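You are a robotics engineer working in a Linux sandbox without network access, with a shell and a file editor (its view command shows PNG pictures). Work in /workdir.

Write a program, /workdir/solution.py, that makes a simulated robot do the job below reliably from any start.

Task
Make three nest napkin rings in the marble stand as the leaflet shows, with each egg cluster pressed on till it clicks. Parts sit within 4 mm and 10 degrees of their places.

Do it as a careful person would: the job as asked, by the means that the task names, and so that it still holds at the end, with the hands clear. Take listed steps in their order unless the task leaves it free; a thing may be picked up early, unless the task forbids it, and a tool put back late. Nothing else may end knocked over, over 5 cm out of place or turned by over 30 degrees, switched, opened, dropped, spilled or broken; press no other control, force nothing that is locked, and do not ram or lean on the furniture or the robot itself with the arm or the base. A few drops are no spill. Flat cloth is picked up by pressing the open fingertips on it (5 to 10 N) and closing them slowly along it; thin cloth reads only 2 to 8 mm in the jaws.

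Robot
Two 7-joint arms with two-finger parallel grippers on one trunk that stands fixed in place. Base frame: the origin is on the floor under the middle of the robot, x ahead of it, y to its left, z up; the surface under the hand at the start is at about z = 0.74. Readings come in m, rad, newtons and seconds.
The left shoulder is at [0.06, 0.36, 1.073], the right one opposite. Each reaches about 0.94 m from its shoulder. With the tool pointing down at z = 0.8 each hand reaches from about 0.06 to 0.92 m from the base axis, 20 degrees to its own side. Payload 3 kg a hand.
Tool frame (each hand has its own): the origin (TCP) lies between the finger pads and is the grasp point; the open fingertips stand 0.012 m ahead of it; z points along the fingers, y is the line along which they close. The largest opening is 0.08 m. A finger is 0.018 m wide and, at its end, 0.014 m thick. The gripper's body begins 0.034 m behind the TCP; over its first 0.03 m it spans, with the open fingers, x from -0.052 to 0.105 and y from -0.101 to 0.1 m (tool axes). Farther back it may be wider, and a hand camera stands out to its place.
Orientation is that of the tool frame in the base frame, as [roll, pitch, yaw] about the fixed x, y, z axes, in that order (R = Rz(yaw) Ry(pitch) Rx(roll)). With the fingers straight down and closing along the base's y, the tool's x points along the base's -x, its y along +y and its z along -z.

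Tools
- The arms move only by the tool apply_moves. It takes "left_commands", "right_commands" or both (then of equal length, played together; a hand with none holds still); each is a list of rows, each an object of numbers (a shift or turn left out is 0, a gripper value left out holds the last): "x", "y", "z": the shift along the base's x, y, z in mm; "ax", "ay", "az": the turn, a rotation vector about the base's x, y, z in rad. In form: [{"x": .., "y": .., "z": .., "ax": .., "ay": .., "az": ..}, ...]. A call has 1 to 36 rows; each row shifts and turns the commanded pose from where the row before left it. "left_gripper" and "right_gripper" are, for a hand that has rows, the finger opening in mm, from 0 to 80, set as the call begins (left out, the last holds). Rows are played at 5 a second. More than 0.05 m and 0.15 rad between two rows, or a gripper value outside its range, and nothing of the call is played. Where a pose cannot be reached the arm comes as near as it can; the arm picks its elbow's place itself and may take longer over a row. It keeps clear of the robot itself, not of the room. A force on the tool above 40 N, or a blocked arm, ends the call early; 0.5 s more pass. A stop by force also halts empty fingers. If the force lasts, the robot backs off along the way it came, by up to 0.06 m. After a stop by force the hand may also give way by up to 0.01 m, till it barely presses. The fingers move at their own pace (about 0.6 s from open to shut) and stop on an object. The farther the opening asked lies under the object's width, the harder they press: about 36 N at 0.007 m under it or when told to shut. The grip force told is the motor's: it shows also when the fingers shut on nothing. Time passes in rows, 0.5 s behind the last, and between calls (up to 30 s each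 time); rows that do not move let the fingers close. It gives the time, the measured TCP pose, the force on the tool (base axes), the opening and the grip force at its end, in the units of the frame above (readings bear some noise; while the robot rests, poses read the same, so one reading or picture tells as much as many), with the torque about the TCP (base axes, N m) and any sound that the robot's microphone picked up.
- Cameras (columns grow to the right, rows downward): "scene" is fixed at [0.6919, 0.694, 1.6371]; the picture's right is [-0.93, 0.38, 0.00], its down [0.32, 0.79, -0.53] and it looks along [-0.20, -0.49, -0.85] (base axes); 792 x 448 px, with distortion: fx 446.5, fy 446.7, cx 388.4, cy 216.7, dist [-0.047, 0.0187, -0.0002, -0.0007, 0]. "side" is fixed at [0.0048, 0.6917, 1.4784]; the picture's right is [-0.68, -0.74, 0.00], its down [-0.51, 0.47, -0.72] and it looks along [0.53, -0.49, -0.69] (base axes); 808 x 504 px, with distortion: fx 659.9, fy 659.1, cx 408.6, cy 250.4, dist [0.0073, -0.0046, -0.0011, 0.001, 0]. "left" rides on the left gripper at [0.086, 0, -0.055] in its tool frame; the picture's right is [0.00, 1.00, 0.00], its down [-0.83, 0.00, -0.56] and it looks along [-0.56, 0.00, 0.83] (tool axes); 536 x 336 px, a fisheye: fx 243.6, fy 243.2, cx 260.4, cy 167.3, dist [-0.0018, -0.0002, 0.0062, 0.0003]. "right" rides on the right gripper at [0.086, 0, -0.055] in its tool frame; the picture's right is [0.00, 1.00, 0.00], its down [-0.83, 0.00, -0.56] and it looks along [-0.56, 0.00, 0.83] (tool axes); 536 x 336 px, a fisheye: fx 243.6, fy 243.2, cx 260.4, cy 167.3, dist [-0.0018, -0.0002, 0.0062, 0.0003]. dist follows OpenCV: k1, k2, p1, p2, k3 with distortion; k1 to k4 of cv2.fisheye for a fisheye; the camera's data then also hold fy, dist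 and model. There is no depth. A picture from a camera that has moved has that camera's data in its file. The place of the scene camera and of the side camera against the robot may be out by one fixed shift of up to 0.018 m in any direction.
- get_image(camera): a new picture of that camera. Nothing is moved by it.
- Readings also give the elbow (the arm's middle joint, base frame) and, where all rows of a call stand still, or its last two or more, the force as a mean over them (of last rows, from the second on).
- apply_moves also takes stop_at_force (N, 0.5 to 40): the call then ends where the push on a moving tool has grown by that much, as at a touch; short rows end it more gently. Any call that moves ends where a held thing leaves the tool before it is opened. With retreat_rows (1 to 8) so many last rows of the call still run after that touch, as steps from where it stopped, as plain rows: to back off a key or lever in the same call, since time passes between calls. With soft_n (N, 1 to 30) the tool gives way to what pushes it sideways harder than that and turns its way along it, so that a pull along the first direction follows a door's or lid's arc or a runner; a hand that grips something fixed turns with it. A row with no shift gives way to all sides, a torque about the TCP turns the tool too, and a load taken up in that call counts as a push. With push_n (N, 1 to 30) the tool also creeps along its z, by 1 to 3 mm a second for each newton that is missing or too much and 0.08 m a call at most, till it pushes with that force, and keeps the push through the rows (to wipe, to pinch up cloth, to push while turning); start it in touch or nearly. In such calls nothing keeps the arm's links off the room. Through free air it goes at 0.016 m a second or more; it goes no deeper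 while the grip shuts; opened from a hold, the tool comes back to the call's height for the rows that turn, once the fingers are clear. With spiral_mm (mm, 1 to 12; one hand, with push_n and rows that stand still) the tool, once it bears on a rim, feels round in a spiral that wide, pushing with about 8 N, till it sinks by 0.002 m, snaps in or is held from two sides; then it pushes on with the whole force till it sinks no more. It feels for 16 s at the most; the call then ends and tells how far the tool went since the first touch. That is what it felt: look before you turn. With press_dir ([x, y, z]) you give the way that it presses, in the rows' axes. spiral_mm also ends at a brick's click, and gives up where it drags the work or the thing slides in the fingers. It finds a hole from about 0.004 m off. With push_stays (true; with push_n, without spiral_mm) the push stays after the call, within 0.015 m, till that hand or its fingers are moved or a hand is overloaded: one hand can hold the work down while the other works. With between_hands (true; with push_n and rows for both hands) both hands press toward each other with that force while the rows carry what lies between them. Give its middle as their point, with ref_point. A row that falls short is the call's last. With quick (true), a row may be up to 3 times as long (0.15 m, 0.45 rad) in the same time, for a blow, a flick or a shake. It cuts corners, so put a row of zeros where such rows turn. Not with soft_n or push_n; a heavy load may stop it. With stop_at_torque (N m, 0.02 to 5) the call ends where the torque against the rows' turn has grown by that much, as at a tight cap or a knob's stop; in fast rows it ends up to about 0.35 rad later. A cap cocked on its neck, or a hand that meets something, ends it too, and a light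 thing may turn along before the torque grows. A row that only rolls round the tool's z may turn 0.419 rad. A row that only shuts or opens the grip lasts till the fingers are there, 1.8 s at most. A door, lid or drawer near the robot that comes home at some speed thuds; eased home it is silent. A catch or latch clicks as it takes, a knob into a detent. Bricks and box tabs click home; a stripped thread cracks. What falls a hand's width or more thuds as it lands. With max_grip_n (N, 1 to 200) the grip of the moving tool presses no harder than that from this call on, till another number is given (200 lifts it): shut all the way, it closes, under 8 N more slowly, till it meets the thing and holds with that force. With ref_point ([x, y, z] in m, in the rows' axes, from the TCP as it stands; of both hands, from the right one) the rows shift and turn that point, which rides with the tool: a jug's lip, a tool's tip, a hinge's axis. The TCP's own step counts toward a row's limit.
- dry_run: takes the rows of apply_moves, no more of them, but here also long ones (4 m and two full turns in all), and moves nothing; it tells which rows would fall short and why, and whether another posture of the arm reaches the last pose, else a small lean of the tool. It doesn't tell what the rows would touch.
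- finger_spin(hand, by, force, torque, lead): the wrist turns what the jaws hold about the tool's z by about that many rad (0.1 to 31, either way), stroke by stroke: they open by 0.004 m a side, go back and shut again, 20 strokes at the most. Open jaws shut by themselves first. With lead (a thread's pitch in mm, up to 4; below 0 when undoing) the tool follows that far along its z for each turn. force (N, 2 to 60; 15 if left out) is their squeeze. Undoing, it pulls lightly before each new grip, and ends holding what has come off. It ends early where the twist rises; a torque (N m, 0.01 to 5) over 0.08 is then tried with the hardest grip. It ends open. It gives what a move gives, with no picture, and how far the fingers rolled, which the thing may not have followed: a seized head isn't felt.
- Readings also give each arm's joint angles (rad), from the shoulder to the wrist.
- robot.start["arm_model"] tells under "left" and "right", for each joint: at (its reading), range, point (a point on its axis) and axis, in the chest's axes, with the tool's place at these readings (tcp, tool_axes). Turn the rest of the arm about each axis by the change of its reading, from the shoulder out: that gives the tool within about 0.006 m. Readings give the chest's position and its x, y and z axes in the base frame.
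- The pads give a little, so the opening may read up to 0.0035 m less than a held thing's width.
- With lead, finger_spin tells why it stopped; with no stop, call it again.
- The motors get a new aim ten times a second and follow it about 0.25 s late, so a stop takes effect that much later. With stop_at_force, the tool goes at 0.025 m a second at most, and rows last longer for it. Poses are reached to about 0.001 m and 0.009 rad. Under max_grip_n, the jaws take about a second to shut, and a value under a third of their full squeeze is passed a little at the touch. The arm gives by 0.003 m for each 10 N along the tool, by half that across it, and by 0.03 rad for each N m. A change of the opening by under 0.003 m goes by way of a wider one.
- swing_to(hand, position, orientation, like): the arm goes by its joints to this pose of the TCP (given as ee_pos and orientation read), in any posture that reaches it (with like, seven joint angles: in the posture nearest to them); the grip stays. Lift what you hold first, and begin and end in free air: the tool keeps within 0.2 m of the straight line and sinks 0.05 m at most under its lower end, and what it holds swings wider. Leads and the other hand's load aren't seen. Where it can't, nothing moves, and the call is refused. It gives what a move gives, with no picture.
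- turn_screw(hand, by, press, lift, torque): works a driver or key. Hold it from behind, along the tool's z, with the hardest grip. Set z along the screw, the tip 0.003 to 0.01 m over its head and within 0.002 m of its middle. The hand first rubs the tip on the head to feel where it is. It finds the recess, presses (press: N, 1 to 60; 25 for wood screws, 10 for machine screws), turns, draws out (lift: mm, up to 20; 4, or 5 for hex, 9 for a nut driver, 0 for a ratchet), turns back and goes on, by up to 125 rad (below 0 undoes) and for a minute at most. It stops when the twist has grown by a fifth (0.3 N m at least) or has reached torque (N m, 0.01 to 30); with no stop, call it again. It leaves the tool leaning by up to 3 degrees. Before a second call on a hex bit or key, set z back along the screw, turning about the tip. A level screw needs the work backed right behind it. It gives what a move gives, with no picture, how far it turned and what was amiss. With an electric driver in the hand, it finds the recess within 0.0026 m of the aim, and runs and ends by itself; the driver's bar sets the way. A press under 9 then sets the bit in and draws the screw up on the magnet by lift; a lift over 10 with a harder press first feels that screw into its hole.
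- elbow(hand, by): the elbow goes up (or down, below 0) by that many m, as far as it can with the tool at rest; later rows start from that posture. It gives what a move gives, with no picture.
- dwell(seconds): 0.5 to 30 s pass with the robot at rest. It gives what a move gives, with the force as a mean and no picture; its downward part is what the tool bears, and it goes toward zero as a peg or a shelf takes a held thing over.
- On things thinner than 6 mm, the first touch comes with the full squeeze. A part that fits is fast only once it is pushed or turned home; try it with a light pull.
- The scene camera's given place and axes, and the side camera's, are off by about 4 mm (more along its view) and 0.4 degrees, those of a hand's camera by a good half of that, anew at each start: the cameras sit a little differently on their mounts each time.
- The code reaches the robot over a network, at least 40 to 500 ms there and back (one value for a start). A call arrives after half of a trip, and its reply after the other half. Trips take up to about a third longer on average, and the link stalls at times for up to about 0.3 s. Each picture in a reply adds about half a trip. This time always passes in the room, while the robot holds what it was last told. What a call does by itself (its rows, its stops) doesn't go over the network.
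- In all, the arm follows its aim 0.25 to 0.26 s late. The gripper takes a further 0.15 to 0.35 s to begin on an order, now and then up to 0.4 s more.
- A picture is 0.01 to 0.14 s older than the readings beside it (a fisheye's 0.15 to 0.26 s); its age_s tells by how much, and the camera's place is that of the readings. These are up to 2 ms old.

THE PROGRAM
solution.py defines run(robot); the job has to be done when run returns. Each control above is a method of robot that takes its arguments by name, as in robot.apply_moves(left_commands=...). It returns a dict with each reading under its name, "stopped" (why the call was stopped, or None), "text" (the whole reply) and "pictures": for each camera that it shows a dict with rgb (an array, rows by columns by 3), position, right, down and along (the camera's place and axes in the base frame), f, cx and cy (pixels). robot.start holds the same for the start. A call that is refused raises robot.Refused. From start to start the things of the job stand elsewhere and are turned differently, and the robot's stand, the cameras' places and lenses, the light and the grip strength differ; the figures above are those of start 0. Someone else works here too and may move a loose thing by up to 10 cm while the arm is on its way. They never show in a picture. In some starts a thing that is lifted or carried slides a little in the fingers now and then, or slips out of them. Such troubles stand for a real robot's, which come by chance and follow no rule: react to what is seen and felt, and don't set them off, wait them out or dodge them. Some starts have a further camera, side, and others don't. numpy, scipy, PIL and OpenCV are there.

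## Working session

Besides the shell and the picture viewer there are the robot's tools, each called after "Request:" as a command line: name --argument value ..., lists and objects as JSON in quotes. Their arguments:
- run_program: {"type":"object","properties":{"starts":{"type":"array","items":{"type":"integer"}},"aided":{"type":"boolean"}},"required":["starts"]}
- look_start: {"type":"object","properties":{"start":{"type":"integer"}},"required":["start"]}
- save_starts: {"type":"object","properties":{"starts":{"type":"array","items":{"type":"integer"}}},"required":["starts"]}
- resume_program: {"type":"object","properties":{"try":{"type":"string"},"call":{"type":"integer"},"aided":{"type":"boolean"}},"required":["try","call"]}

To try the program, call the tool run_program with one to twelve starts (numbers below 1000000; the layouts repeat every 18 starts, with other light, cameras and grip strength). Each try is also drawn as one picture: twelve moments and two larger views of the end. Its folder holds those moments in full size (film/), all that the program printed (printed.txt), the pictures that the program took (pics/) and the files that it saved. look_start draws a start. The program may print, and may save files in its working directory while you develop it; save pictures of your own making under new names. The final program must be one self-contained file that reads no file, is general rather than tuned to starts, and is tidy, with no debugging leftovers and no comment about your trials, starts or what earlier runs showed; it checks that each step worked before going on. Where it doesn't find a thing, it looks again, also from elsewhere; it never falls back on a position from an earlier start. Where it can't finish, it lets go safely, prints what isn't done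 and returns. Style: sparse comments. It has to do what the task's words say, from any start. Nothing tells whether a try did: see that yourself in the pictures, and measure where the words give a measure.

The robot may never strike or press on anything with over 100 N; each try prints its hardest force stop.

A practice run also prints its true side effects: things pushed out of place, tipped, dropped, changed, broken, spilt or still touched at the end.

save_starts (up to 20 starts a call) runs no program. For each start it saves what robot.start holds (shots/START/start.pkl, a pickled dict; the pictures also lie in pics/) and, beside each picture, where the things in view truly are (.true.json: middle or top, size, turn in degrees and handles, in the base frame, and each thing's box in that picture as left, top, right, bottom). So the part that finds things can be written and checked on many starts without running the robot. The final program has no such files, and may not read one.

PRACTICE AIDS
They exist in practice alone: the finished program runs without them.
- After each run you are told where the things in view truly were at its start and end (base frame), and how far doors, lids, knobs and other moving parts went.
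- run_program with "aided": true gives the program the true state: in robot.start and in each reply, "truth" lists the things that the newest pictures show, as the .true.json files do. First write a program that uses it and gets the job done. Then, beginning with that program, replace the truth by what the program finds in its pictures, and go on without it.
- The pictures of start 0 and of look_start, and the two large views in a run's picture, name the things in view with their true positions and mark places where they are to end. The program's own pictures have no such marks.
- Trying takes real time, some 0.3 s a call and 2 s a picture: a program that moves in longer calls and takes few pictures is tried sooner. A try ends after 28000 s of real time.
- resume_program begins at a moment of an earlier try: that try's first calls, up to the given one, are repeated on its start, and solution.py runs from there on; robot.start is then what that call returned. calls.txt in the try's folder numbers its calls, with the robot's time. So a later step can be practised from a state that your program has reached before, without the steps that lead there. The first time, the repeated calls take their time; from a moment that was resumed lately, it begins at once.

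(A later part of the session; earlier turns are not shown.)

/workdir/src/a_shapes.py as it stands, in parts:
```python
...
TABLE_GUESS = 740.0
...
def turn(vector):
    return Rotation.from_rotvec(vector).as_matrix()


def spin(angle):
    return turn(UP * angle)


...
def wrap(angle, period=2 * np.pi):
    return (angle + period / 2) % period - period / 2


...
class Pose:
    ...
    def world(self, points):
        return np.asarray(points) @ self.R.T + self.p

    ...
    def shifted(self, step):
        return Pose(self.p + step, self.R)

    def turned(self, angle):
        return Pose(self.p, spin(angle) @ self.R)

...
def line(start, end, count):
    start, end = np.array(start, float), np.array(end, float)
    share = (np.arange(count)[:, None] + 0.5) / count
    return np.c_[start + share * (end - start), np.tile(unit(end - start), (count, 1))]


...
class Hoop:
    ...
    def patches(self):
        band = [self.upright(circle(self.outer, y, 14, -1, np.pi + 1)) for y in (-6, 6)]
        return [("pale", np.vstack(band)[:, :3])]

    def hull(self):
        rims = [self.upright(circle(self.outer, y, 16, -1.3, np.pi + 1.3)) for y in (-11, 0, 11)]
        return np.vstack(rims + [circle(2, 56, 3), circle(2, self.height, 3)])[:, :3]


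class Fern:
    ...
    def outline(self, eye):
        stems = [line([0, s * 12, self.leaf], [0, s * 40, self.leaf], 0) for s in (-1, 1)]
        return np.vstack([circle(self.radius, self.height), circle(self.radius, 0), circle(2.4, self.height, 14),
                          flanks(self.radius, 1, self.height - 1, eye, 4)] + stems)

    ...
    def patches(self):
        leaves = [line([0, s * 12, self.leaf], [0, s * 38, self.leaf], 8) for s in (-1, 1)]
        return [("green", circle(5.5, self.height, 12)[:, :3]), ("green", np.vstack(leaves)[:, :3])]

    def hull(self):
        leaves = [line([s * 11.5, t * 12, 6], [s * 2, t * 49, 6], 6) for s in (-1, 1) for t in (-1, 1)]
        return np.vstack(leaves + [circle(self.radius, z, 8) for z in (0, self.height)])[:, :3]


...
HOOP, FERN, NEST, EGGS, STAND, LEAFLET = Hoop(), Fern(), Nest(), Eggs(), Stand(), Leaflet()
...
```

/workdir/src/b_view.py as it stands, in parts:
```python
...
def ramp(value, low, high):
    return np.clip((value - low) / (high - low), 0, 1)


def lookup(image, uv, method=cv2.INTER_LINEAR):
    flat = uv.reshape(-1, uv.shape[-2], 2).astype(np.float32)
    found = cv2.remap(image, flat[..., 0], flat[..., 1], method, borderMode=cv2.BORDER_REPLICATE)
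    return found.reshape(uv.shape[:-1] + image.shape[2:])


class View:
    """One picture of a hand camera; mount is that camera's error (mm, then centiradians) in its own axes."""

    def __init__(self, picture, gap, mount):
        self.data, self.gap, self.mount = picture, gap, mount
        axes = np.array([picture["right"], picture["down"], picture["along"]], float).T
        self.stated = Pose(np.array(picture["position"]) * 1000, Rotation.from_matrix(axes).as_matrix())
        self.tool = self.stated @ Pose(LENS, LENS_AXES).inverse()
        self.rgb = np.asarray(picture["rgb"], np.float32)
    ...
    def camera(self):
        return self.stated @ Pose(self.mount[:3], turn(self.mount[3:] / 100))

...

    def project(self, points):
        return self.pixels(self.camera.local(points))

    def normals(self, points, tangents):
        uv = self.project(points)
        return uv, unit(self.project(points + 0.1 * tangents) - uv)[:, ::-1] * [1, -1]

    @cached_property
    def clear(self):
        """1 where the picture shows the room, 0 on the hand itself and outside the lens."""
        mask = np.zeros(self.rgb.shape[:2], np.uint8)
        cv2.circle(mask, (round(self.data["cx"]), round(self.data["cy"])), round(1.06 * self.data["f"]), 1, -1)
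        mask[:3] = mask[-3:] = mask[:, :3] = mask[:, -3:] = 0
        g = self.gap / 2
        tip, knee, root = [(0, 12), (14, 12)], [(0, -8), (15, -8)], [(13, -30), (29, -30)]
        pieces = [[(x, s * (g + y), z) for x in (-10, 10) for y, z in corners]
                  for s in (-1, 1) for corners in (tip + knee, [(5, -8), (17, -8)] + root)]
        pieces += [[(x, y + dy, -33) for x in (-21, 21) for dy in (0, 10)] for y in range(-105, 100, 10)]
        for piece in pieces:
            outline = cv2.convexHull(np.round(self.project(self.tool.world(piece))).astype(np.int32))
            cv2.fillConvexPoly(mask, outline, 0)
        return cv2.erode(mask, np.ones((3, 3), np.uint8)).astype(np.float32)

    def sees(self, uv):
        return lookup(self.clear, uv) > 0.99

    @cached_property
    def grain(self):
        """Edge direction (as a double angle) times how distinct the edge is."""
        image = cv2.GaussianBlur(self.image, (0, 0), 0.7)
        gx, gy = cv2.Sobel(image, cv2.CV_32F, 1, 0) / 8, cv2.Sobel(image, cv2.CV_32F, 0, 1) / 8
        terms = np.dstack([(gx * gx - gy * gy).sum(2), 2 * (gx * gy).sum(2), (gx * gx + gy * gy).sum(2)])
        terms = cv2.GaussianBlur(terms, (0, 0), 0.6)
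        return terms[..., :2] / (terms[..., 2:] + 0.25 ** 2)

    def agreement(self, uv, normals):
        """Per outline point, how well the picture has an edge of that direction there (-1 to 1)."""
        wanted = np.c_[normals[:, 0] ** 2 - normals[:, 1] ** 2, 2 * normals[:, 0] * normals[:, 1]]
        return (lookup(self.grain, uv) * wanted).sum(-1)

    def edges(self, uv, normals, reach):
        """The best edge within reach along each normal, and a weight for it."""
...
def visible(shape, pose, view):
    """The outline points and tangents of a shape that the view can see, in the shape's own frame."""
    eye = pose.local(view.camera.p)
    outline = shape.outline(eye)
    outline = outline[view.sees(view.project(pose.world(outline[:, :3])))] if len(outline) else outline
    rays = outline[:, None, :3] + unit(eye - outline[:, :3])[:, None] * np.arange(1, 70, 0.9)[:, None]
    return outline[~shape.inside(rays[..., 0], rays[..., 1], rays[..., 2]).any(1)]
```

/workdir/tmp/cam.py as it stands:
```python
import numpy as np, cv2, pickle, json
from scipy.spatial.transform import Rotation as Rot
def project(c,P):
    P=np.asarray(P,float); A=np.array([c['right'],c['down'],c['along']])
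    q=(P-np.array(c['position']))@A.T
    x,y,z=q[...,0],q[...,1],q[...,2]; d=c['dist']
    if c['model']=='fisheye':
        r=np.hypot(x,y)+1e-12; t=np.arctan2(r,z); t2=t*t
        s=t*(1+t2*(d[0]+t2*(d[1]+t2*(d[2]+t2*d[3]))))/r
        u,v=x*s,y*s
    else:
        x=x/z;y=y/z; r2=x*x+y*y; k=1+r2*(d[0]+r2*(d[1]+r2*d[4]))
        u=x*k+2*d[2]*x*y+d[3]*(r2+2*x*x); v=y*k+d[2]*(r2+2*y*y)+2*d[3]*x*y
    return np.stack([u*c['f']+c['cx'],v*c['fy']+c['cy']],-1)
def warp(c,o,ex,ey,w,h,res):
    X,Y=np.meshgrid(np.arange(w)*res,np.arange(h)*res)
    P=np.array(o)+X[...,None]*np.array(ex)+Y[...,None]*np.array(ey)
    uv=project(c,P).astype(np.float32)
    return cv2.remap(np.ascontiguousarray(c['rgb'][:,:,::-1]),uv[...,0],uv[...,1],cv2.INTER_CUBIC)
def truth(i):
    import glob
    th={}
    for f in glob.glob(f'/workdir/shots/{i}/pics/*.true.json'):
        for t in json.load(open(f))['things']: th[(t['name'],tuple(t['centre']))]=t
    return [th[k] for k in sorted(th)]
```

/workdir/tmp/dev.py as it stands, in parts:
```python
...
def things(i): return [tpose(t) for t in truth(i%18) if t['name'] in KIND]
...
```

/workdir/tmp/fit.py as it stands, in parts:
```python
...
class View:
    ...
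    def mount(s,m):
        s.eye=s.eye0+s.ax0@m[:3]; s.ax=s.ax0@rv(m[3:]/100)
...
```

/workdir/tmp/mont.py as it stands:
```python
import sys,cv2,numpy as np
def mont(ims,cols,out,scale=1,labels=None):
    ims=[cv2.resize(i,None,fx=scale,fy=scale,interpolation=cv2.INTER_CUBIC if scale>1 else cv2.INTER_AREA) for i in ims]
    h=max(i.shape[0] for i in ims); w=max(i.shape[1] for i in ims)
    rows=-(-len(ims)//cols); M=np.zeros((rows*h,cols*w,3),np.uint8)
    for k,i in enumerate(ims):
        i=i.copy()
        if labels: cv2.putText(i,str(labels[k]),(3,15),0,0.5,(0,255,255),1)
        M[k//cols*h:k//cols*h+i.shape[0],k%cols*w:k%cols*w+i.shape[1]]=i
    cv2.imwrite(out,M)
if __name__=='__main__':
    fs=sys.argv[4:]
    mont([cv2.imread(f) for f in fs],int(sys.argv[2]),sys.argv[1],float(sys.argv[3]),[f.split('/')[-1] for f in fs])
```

View /workdir/tmp/a.png

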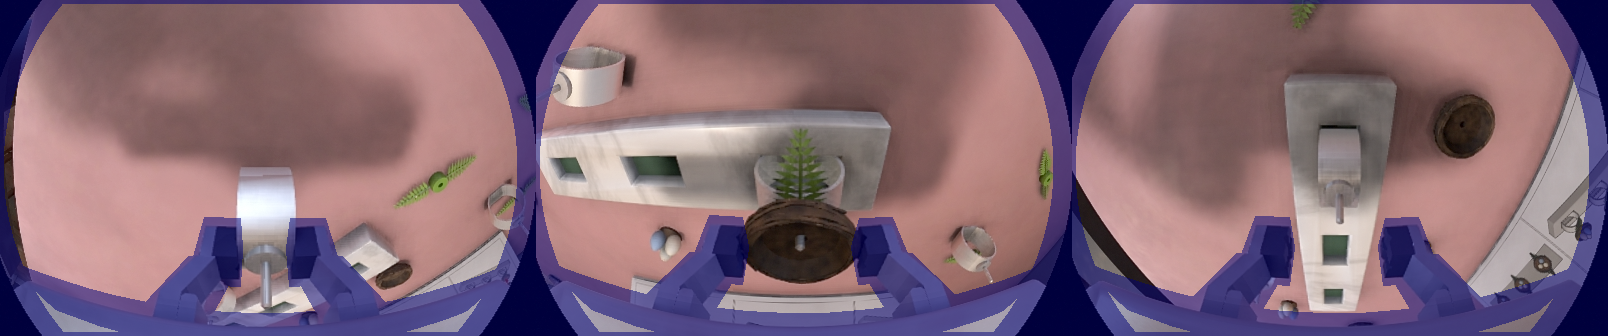

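```bash
cd /workdir; python3 - <<'E'
s=open('src/b_view.py').read()
s=s.replace("""        pieces += [[(x, y + dy, -33) for x in (-21, 21) for dy in (0, 10)] for y in range(-105, 100, 10)]
""","""        pieces += [list(itertools.product((-21, 21), (y, y + 10), (z, z - 20)))
                   for y in range(-105, 100, 10) for z in (-33, -53, -73)]
""")
s=s.replace('''    @cached_property
    def grain(self):''','''    @cached_property
    def colours(self):
        """Soft masks of the parts' colours, judged against the table's own colour in this picture."""
        logs = np.log(cv2.GaussianBlur(self.rgb, (0, 0), 0.8) + 6)
        tones = np.dstack([logs[..., 0] - logs[..., 1], logs[..., 2] - logs[..., 1], logs[..., 1]])
        ground = grid(TABLE_GUESS, 10)
        uv = self.project(ground[np.linalg.norm(ground - self.camera.p, axis=2) < 500])
        samples = lookup(tones, uv[self.sees(uv)])
        table = np.median(samples, axis=0)
        for _ in range(3):
            off = np.linalg.norm(samples[:, :2] - table[:2], axis=1)
            table = np.median(samples[off <= np.median(off)], axis=0)
        red, blue, light = np.moveaxis(tones - table, 2, 0)
        green = ramp(-red, 0.15, 0.3) * ramp(-blue, 0.15, 0.3)
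        return {"table": ramp(np.hypot(red, blue), 0.14, 0.07),
                "green": green,
                "brown": ramp(-blue, 0.05, 0.13) * ramp(-red, 0.24, 0.14) * ramp(-light, 0.1, 0.4),
                "pale": ramp(-red, 0.05, 0.13) * ramp(abs(blue), 0.2, 0.12),
                "blue": ramp(blue, 0.02, 0.1) * ramp(-red, 0.15, 0.28),
                "cream": ramp(-red, 0.1, 0.18) * ramp(blue, 0.06, 0.0) * (1 - green)}

    @cached_property
    def grain(self):''')
s=s.replace('''class View:''','''def grid(z, step):
    """Level points over everything that the arms can reach, rows along x and columns along y."""
    x, y = np.meshgrid(np.arange(200.0, 1100.0, step), np.arange(-600.0, 900.0, step), indexing="ij")
    return np.dstack([x, y, np.full(x.shape, z)])


class View:''')
s=s.replace('''    flat = uv.reshape(-1, uv.shape[-2], 2).astype(np.float32)
    found = cv2.remap(image, flat[..., 0], flat[..., 1], method, borderMode=cv2.BORDER_REPLICATE)
    return found.reshape(uv.shape[:-1] + image.shape[2:])''','''    count = uv.size // 2
    flat = np.zeros((count // 256 * 256 + 256, 2), np.float32)
    flat[:count] = uv.reshape(-1, 2)
    found = cv2.remap(image, flat.reshape(-1, 256, 2), None, method, borderMode=cv2.BORDER_REPLICATE)
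    return found.reshape(len(flat), -1)[:count].reshape(uv.shape[:-1] + image.shape[2:])''')
s=s.replace(" if len(outline) else outline\n","\n")
open('src/b_view.py','w').write(s)
s=open('src/a_shapes.py').read()
s=s.replace("""        stems = [line([0, s * 12, self.leaf], [0, s * 40, self.leaf], 0) for s in (-1, 1)]
""","").replace("eye, 4)] + stems)","eye, 4)])")
open('src/a_shapes.py','w').write(s)
E
cat > src/c_fit.py <<'E'


# Fitting shapes to pictures.

ON_TABLE = np.array([20, 20, 0, 0, 0, 1.0])


class Match:
    """A shape's pose in a view, the edges that support it and how well it fits."""

    def __init__(self, shape, pose, view):
        self.shape, self.pose, self.view = shape, pose, view
        outline = visible(shape, pose, view)
        self.points = outline[:, :3]
        uv, self.normals = view.normals(pose.world(self.points), outline[:, 3:] @ pose.R.T)
        self.targets, self.weights = view.edges(uv, self.normals, 1.5)
        self.edge = float(view.agreement(uv, self.normals).sum() / max(len(uv), 30))
        self.colour = float(colouring(shape, pose, view, np.zeros((1, 3)))[0])
        self.score = self.edge * self.colour


def colouring(shape, pose, view, shifts):
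    """How well the shape's colours show in the view, for each shift of the pose."""
    shares = []
    for colour, points in shape.patches():
        uv = view.project(pose.world(points) + shifts[:, None])
        seen = view.sees(uv)
        shares.append((lookup(view.colours[colour], uv) * seen).sum(1) / np.maximum(seen.sum(1), 0.4 * len(points)))
    return np.mean(shares, axis=0)


def search(shape, guess, view, radius, swing, count=3):
    """The likeliest poses within a level radius of the guess and a swing about the vertical."""
    step = max(1.0, 1.5 * np.linalg.norm(guess.p - view.camera.p) / view.data["f"], radius / 20)
    line_up = np.arange(-(radius // step), radius // step + 1) * step
    shifts = np.array([(x, y, 0) for x in line_up for y in line_up if np.hypot(x, y) <= radius])
    size = np.linalg.norm(shape.hull()[:, :2], axis=1).max()
    swing = min(swing, shape.period / 2)
    found = []
    for angle in np.linspace(-swing, swing, 2 * int(np.ceil(swing * size / step / 2.2)) + 1):
        pose = guess.turned(angle)
        outline = visible(shape, pose, view)
        if len(outline) < 12:
            continue
        outline = outline[::1 + len(outline) // 130]
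        points = pose.world(outline[:, :3])
        normals = view.normals(points, outline[:, 3:] @ pose.R.T)[1]
        uv = view.project(points + shifts[:, None])
        edge = (view.agreement(uv, normals) * view.sees(uv)).mean(1)
        merit = edge * (0.2 + colouring(shape, pose, view, shifts))
        found += [(merit[i], angle, shifts[i]) for i in np.argsort(-merit)[:12]]
    best = []
    for _, angle, shift in sorted(found, key=lambda item: -item[0]):
        if all(np.linalg.norm(shift - s) + abs(wrap(angle - a, shape.period or 1)) * size > 3.5 * step for a, s in best):
            best.append((angle, shift))
        if len(best) == count:
            break
    return [guess.turned(angle).shifted(shift) for angle, shift in best]


def refine(shape, pose, view, freedom, reaches=(3, 2, 1.5, 1.5)):
    """Pull the outline onto the edges. Freedom is the allowed shift and turn along the shape's own axes."""
    total = np.zeros(6)
    for reach in reaches:
        outline = visible(shape, pose, view)
        if len(outline) < 12:
            break
        points = outline[:, :3]
        uv, normals = view.normals(pose.world(points), outline[:, 3:] @ pose.R.T)
        targets, weights = view.edges(uv, normals, reach)
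        miss = ((targets - uv) * normals).sum(1)
        pull = np.stack([((view.project(pose.world(points + 0.1 * e)) - uv) * normals).sum(1) * 10 for e in np.eye(3)], 1)
        effect = np.c_[pull, np.cross(points, pull)] * freedom
        step = np.zeros(6)
        for _ in range(4):
            trust = weights / (1 + ((miss - effect @ step) / (reach / 3)) ** 2)
            step = np.linalg.solve(effect.T @ (effect * trust[:, None]) + np.eye(6), effect.T @ (trust * miss) - total)
        total += step
        pose = pose @ Pose(step[:3] * freedom[:3], turn(step[3:] * freedom[3:]))
    return pose


def leaf_turn(pose, view):
    """The turn about its hub that lays a fern's model along its leaves, or None if they don't show."""
    total = 0.0
    for width in (24, 18, 16):
        x, y = np.meshgrid(np.arange(-width, width + 0.1, 0.5), np.r_[-48:-12:0.5, 12.5:48.1:0.5])
        flat = np.dstack([x, y, np.full(x.shape, FERN.leaf)])
        uv = view.project(pose.world(flat @ spin(total).T))
        seen = view.sees(uv)
        green = lookup(view.colours["green"], uv) * (seen & seen[:, ::-1])
        if green.sum() < 200:
            return None
        total -= np.arctan((green * x * y).sum() / (green * y * y).sum())
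    return total


def locate(shape, guess, view, radius, swing=np.pi, freedom=ON_TABLE):
    """The best match of a shape near a guess, or None if it is out of sight."""
    matches = []
    for pose in search(shape, guess, view, radius, swing):
        pose = refine(shape, pose, view, freedom * [1, 1, 1, 1, 1, shape not in (FERN, NEST)])
        if shape is FERN:
            pose = pose @ Pose(np.zeros(3), spin(leaf_turn(pose, view) or 0.0))
        matches.append(Match(shape, pose, view))
    return max(matches, key=lambda match: match.score, default=None)


def calibrate(mount, groups, table):
    """Adjust a camera's mount, in place, so that each group of matches shows one thing. Gives the table's height."""
    def misses(x):
        mount[:] = x[:6]
        out = []
        for group, (px, py, yaw) in zip(groups, x[7:].reshape(-1, 3)):
            for match in group:
                twist = wrap(group[0].pose.yaw - match.pose.yaw, match.shape.period or 1e-9) + yaw / 100
                pose = Pose([px, py, x[6]], spin(twist) @ match.pose.R)
                out.append(((match.view.project(pose.world(match.points)) - match.targets) * match.normals).sum(1))
        return np.concatenate(out)

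    x = np.r_[mount, table, np.ravel([[*group[0].pose.p[:2], 0] for group in groups])]
    expected = np.r_[np.zeros(6), x[6:]]
    stiffness = np.r_[1, 1, 1, 5, 5, 5, 1, np.tile([0.01, 0.01, 0.01], len(groups))] * 2.0
    weights = np.concatenate([match.weights for group in groups for match in group])
    for scale in (8, 3, 1.5, 1, 0.6, 0.6):
        miss = misses(x)
        effect = np.stack([(misses(x + 0.01 * e) - miss) * 100 for e in np.eye(len(x))], 1)
        trust = weights / (1 + (miss / scale) ** 2)
        x -= np.linalg.solve(effect.T @ (effect * trust[:, None]) + np.diag(stiffness),
                             effect.T @ (trust * miss) + stiffness * (x - expected))
    mount[:] = x[:6]
    return float(x[6])
E
cat > tmp/cal.py <<'E'
from dev import *
import time
for i in map(int,sys.argv[1:]):
    S=pickle.load(open(f'runs/005_start{i}/shots.pkl','rb'))[:-1]
    for h in ('left','right'):
        t0=time.time()
        m=np.zeros(6); V=[View(s['cam'],80,m) for s in S if s['hand']==h]; T=things(i); tab=740
        for it in range(2):
            G=[];TT=[]
            for k,p in T:
                if k is LEAFLET: continue
                g=[locate(k,Pose([*p.p[:2],tab],p.R),v,10 if it==0 else 3,0.1 if it==0 else 0.02) for v in V if np.linalg.norm(v.camera.p-p.p)<330]
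                g=[a for a in g if a and a.score>0.25]
                if len(g)>1: G.append(g); TT.append(p)
            tab=calibrate(m,G,740)
        print(i,h,m,round(tab,2),'t',round(time.time()-t0,1))
        for g,p in zip(G,TT):
            e=np.array([[*(a.pose.p-p.p)[:2],np.degrees(wrap(a.pose.yaw-p.yaw,a.shape.period or 1e-9)),a.edge,a.colour] for a in g])
            if len(g)>3: print('    ',f'{g[0].shape.name:12}',len(g),e.mean(0),e.std(0)[:3],e.min(0)[3:])
E
python3 tmp/cal.py 18 19 20 23
```

```text
18 left [ 1.95 -2.78 -4.6   0.2   0.31 -0.06] 740.67 t 7.2
     stand        6 [-0.31 -0.55  0.44  0.84  1.  ] [0.23 0.04 0.03] [0.8 1. ]
     hoop         4 [-0.   -0.94  0.04  0.5   0.77] [0.12 0.5  0.23] [0.47 0.73]
     nest         5 [0.58 0.06 0.   0.65 0.96] [0.73 0.49 0.  ] [0.59 0.89]
18 right [0.25 0.26 1.32 0.16 0.16 0.28] 740.78 t 3.6
     egg cluster  5 [1.28 1.62 0.39 0.52 0.91] [0.09 0.2  0.34] [0.47 0.88]
     nest         6 [0.46 0.69 0.   0.59 0.99] [0.11 0.19 0.  ] [0.56 0.97]
     nest         6 [0.28 1.61 0.   0.6  0.95] [0.37 0.3  0.  ] [0.45 0.87]
19 left [-0.17  0.25  3.79 -0.08 -0.14  0.28] 740.88 t 9.5
     egg cluster  4 [-0.43  0.29  1.22  0.53  0.84] [0.1  0.1  0.93] [0.44 0.5 ]
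     stand        6 [ 0.43  0.16 -0.37  0.8   1.  ] [0.22 0.16 0.04] [0.77 1.  ]
     hoop         4 [-0.23  0.05 -0.09  0.61  0.7 ] [0.21 0.31 0.36] [0.55 0.54]
     hoop         4 [0.53 0.08 0.24 0.5  0.73] [0.2  0.15 0.13] [0.42 0.65]
     nest         6 [0.33 0.38 0.   0.61 1.  ] [0.18 0.15 0.  ] [0.52 0.99]
     nest         5 [ 0.07 -0.11  0.    0.66  1.  ] [0.2  0.35 0.  ] [0.63 0.99]
19 right [ 0.63  3.09  5.1  -0.    0.09 -0.12] 740.69 t 7.5
     egg cluster  5 [ 0.39  1.4  -0.1   0.66  1.  ] [0.08 0.12 0.37] [0.62 0.98]
     stand        5 [ 1.74  0.87 -0.59  0.77  1.  ] [0.22 0.11 0.04] [0.74 1.  ]
     nest         5 [1.51 1.51 0.   0.69 0.97] [0.16 0.08 0.  ] [0.64 0.94]
     nest         6 [0.97 0.57 0.   0.62 1.  ] [0.22 0.22 0.  ] [0.56 1.  ]
20 left [ 1.34 -0.19  0.25  0.38  0.11 -0.19] 740.38 t 12.2
     egg cluster  4 [-0.11  0.51 -0.76  0.6   0.87] [0.48 0.3  0.46] [0.48 0.5 ]
     egg cluster  4 [ 0.22  0.13 -0.82  0.64  1.  ] [0.17 0.12 0.46] [0.59 0.99]
     fern         4 [-0.15  0.89  0.74  0.67  0.91] [0.4  0.21 0.15] [0.6  0.64]
     stand        6 [-0.24  0.89  0.15  0.84  1.  ] [0.1  0.09 0.06] [0.78 1.  ]
     hoop         4 [-0.34  0.71  0.59  0.61  0.82] [0.11 0.14 0.18] [0.57 0.77]
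     hoop         4 [-0.66 -0.2   0.19  0.49  0.75] [0.25 0.25 0.33] [0.43 0.66]
     nest         5 [-0.62  0.49  0.    0.63  0.99] [0.33 0.16 0.  ] [0.39 0.98]
20 right [ 0.66  0.17 -0.78 -0.38  0.11  0.04] 739.86 t 1.5
     nest         6 [ 0.71 -0.66  0.    0.61  1.  ] [0.22 0.19 0.  ] [0.53 1.  ]
     nest         5 [ 1.56 -1.17  0.    0.69  0.98] [0.07 0.23 0.  ] [0.65 0.95]
23 left [ 0.44  2.43 -1.68 -0.29 -0.26 -0.09] 741.06 t 11.4
     egg cluster  6 [0.29 0.08 0.55 0.63 1.  ] [0.19 0.34 1.53] [0.51 1.  ]
     fern         4 [ 0.95 -0.18  0.24  0.61  1.  ] [0.22 0.29 0.16] [0.52 1.  ]
     stand        6 [ 0.6   0.22 -0.43  0.85  1.  ] [0.13 0.13 0.06] [0.79 1.  ]
     hoop         5 [-0.02  0.6   0.48  0.68  0.82] [0.17 0.34 0.7 ] [0.63 0.74]
     nest         6 [ 0.37 -0.76  0.    0.67  0.94] [0.31 0.33 0.  ] [0.61 0.67]
23 right [ 2.78 -0.36 -3.39  0.09  0.15  0.3 ] 740.03 t 2.7
     egg cluster  5 [-0.95  0.82 -0.37  0.67  0.99] [0.15 0.15 0.32] [0.55 0.95]
     egg cluster  5 [-0.33  1.53 -0.25  0.59  0.89] [0.17 0.26 0.37] [0.54 0.77]
     nest         5 [-0.1   0.93  0.    0.58  0.98] [0.3  0.17 0.  ] [0.56 0.95]
     nest         6 [-1.01  0.13  0.    0.59  0.92] [0.43 1.54 0.  ] [0.43 0.73]
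```

```bash
cd /workdir && ls -la . src tmp runs
```

```text
.:
total 44
drwxr-xr-x  8 agent agent 4096 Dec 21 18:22 .
drwxr-xr-x 22 root  root  4096 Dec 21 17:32 ..
drwxr-xr-x  2 agent agent 4096 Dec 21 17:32 pics
drwxr-xr-x 12 agent agent 4096 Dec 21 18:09 runs
drwxr-xr-x 20 agent agent 4096 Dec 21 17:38 shots
-rw-r--r--  1 agent agent 4705 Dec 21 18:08 solution.py
drwxr-xr-x  2 agent agent 4096 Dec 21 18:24 src
drwxr-xr-x  3 agent agent 4096 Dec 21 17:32 start0
drwxr-xr-x  2 agent agent 4096 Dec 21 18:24 tmp

runs:
total 48
drwxr-xr-x 12 agent agent 4096 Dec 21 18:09 .
drwxr-xr-x  8 agent agent 4096 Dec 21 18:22 ..
drwxr-xr-x  4 agent agent 4096 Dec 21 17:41 002_start5
drwxr-xr-x  4 agent agent 4096 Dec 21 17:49 003_start5
drwxr-xr-x  4 agent agent 4096 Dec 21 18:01 004_start5
drwxr-xr-x  4 agent agent 4096 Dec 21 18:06 005_start18
drwxr-xr-x  4 agent agent 4096 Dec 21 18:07 005_start19
drwxr-xr-x  4 agent agent 4096 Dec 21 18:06 005_start20
drwxr-xr-x  4 agent agent 4096 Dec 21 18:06 005_start21
drwxr-xr-x  4 agent agent 4096 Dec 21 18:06 005_start22
drwxr-xr-x  4 agent agent 4096 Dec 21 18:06 005_start23
drwxr-xr-x  4 agent agent 4096 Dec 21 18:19 006_start5

src:
total 36
drwxr-xr-x 2 agent agent  4096 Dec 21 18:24 .
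drwxr-xr-x 8 agent agent  4096 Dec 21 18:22 ..
-rw-r--r-- 1 agent agent 10040 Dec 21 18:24 a_shapes.py
-rw-r--r-- 1 agent agent  6806 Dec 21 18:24 b_view.py
-rw-r--r-- 1 agent agent  6414 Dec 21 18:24 c_fit.py

tmp:
total 7340
drwxr-xr-x 2 agent agent    4096 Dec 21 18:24 .
drwxr-xr-x 8 agent agent    4096 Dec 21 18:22 ..
-rw-r--r-- 1 agent agent  623523 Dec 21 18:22 a.png
-rw-r--r-- 1 agent agent  942660 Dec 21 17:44 b.png
-rw-r--r-- 1 agent agent    1973 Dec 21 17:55 base.py
-rw-r--r-- 1 agent agent    1021 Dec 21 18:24 cal.py
-rw-r--r-- 1 agent agent    1160 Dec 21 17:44 cam.py
-rw-r--r-- 1 agent agent    1289 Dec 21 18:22 col.py
-rw-r--r-- 1 agent agent    1493 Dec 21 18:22 dev.py
-rw-r--r-- 1 agent agent    5110 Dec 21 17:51 fit.py
-rw-r--r-- 1 agent agent    2103 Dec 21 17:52 geo.py
-rw-r--r-- 1 agent agent     912 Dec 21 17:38 m1.py
-rw-r--r-- 1 agent agent     711 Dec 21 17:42 mont.py
-rw-r--r-- 1 agent agent 2976330 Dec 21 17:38 scenes0.png
-rw-r--r-- 1 agent agent 2889041 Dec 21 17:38 scenes1.png
-rw-r--r-- 1 agent agent   23260 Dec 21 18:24 sol.py
```

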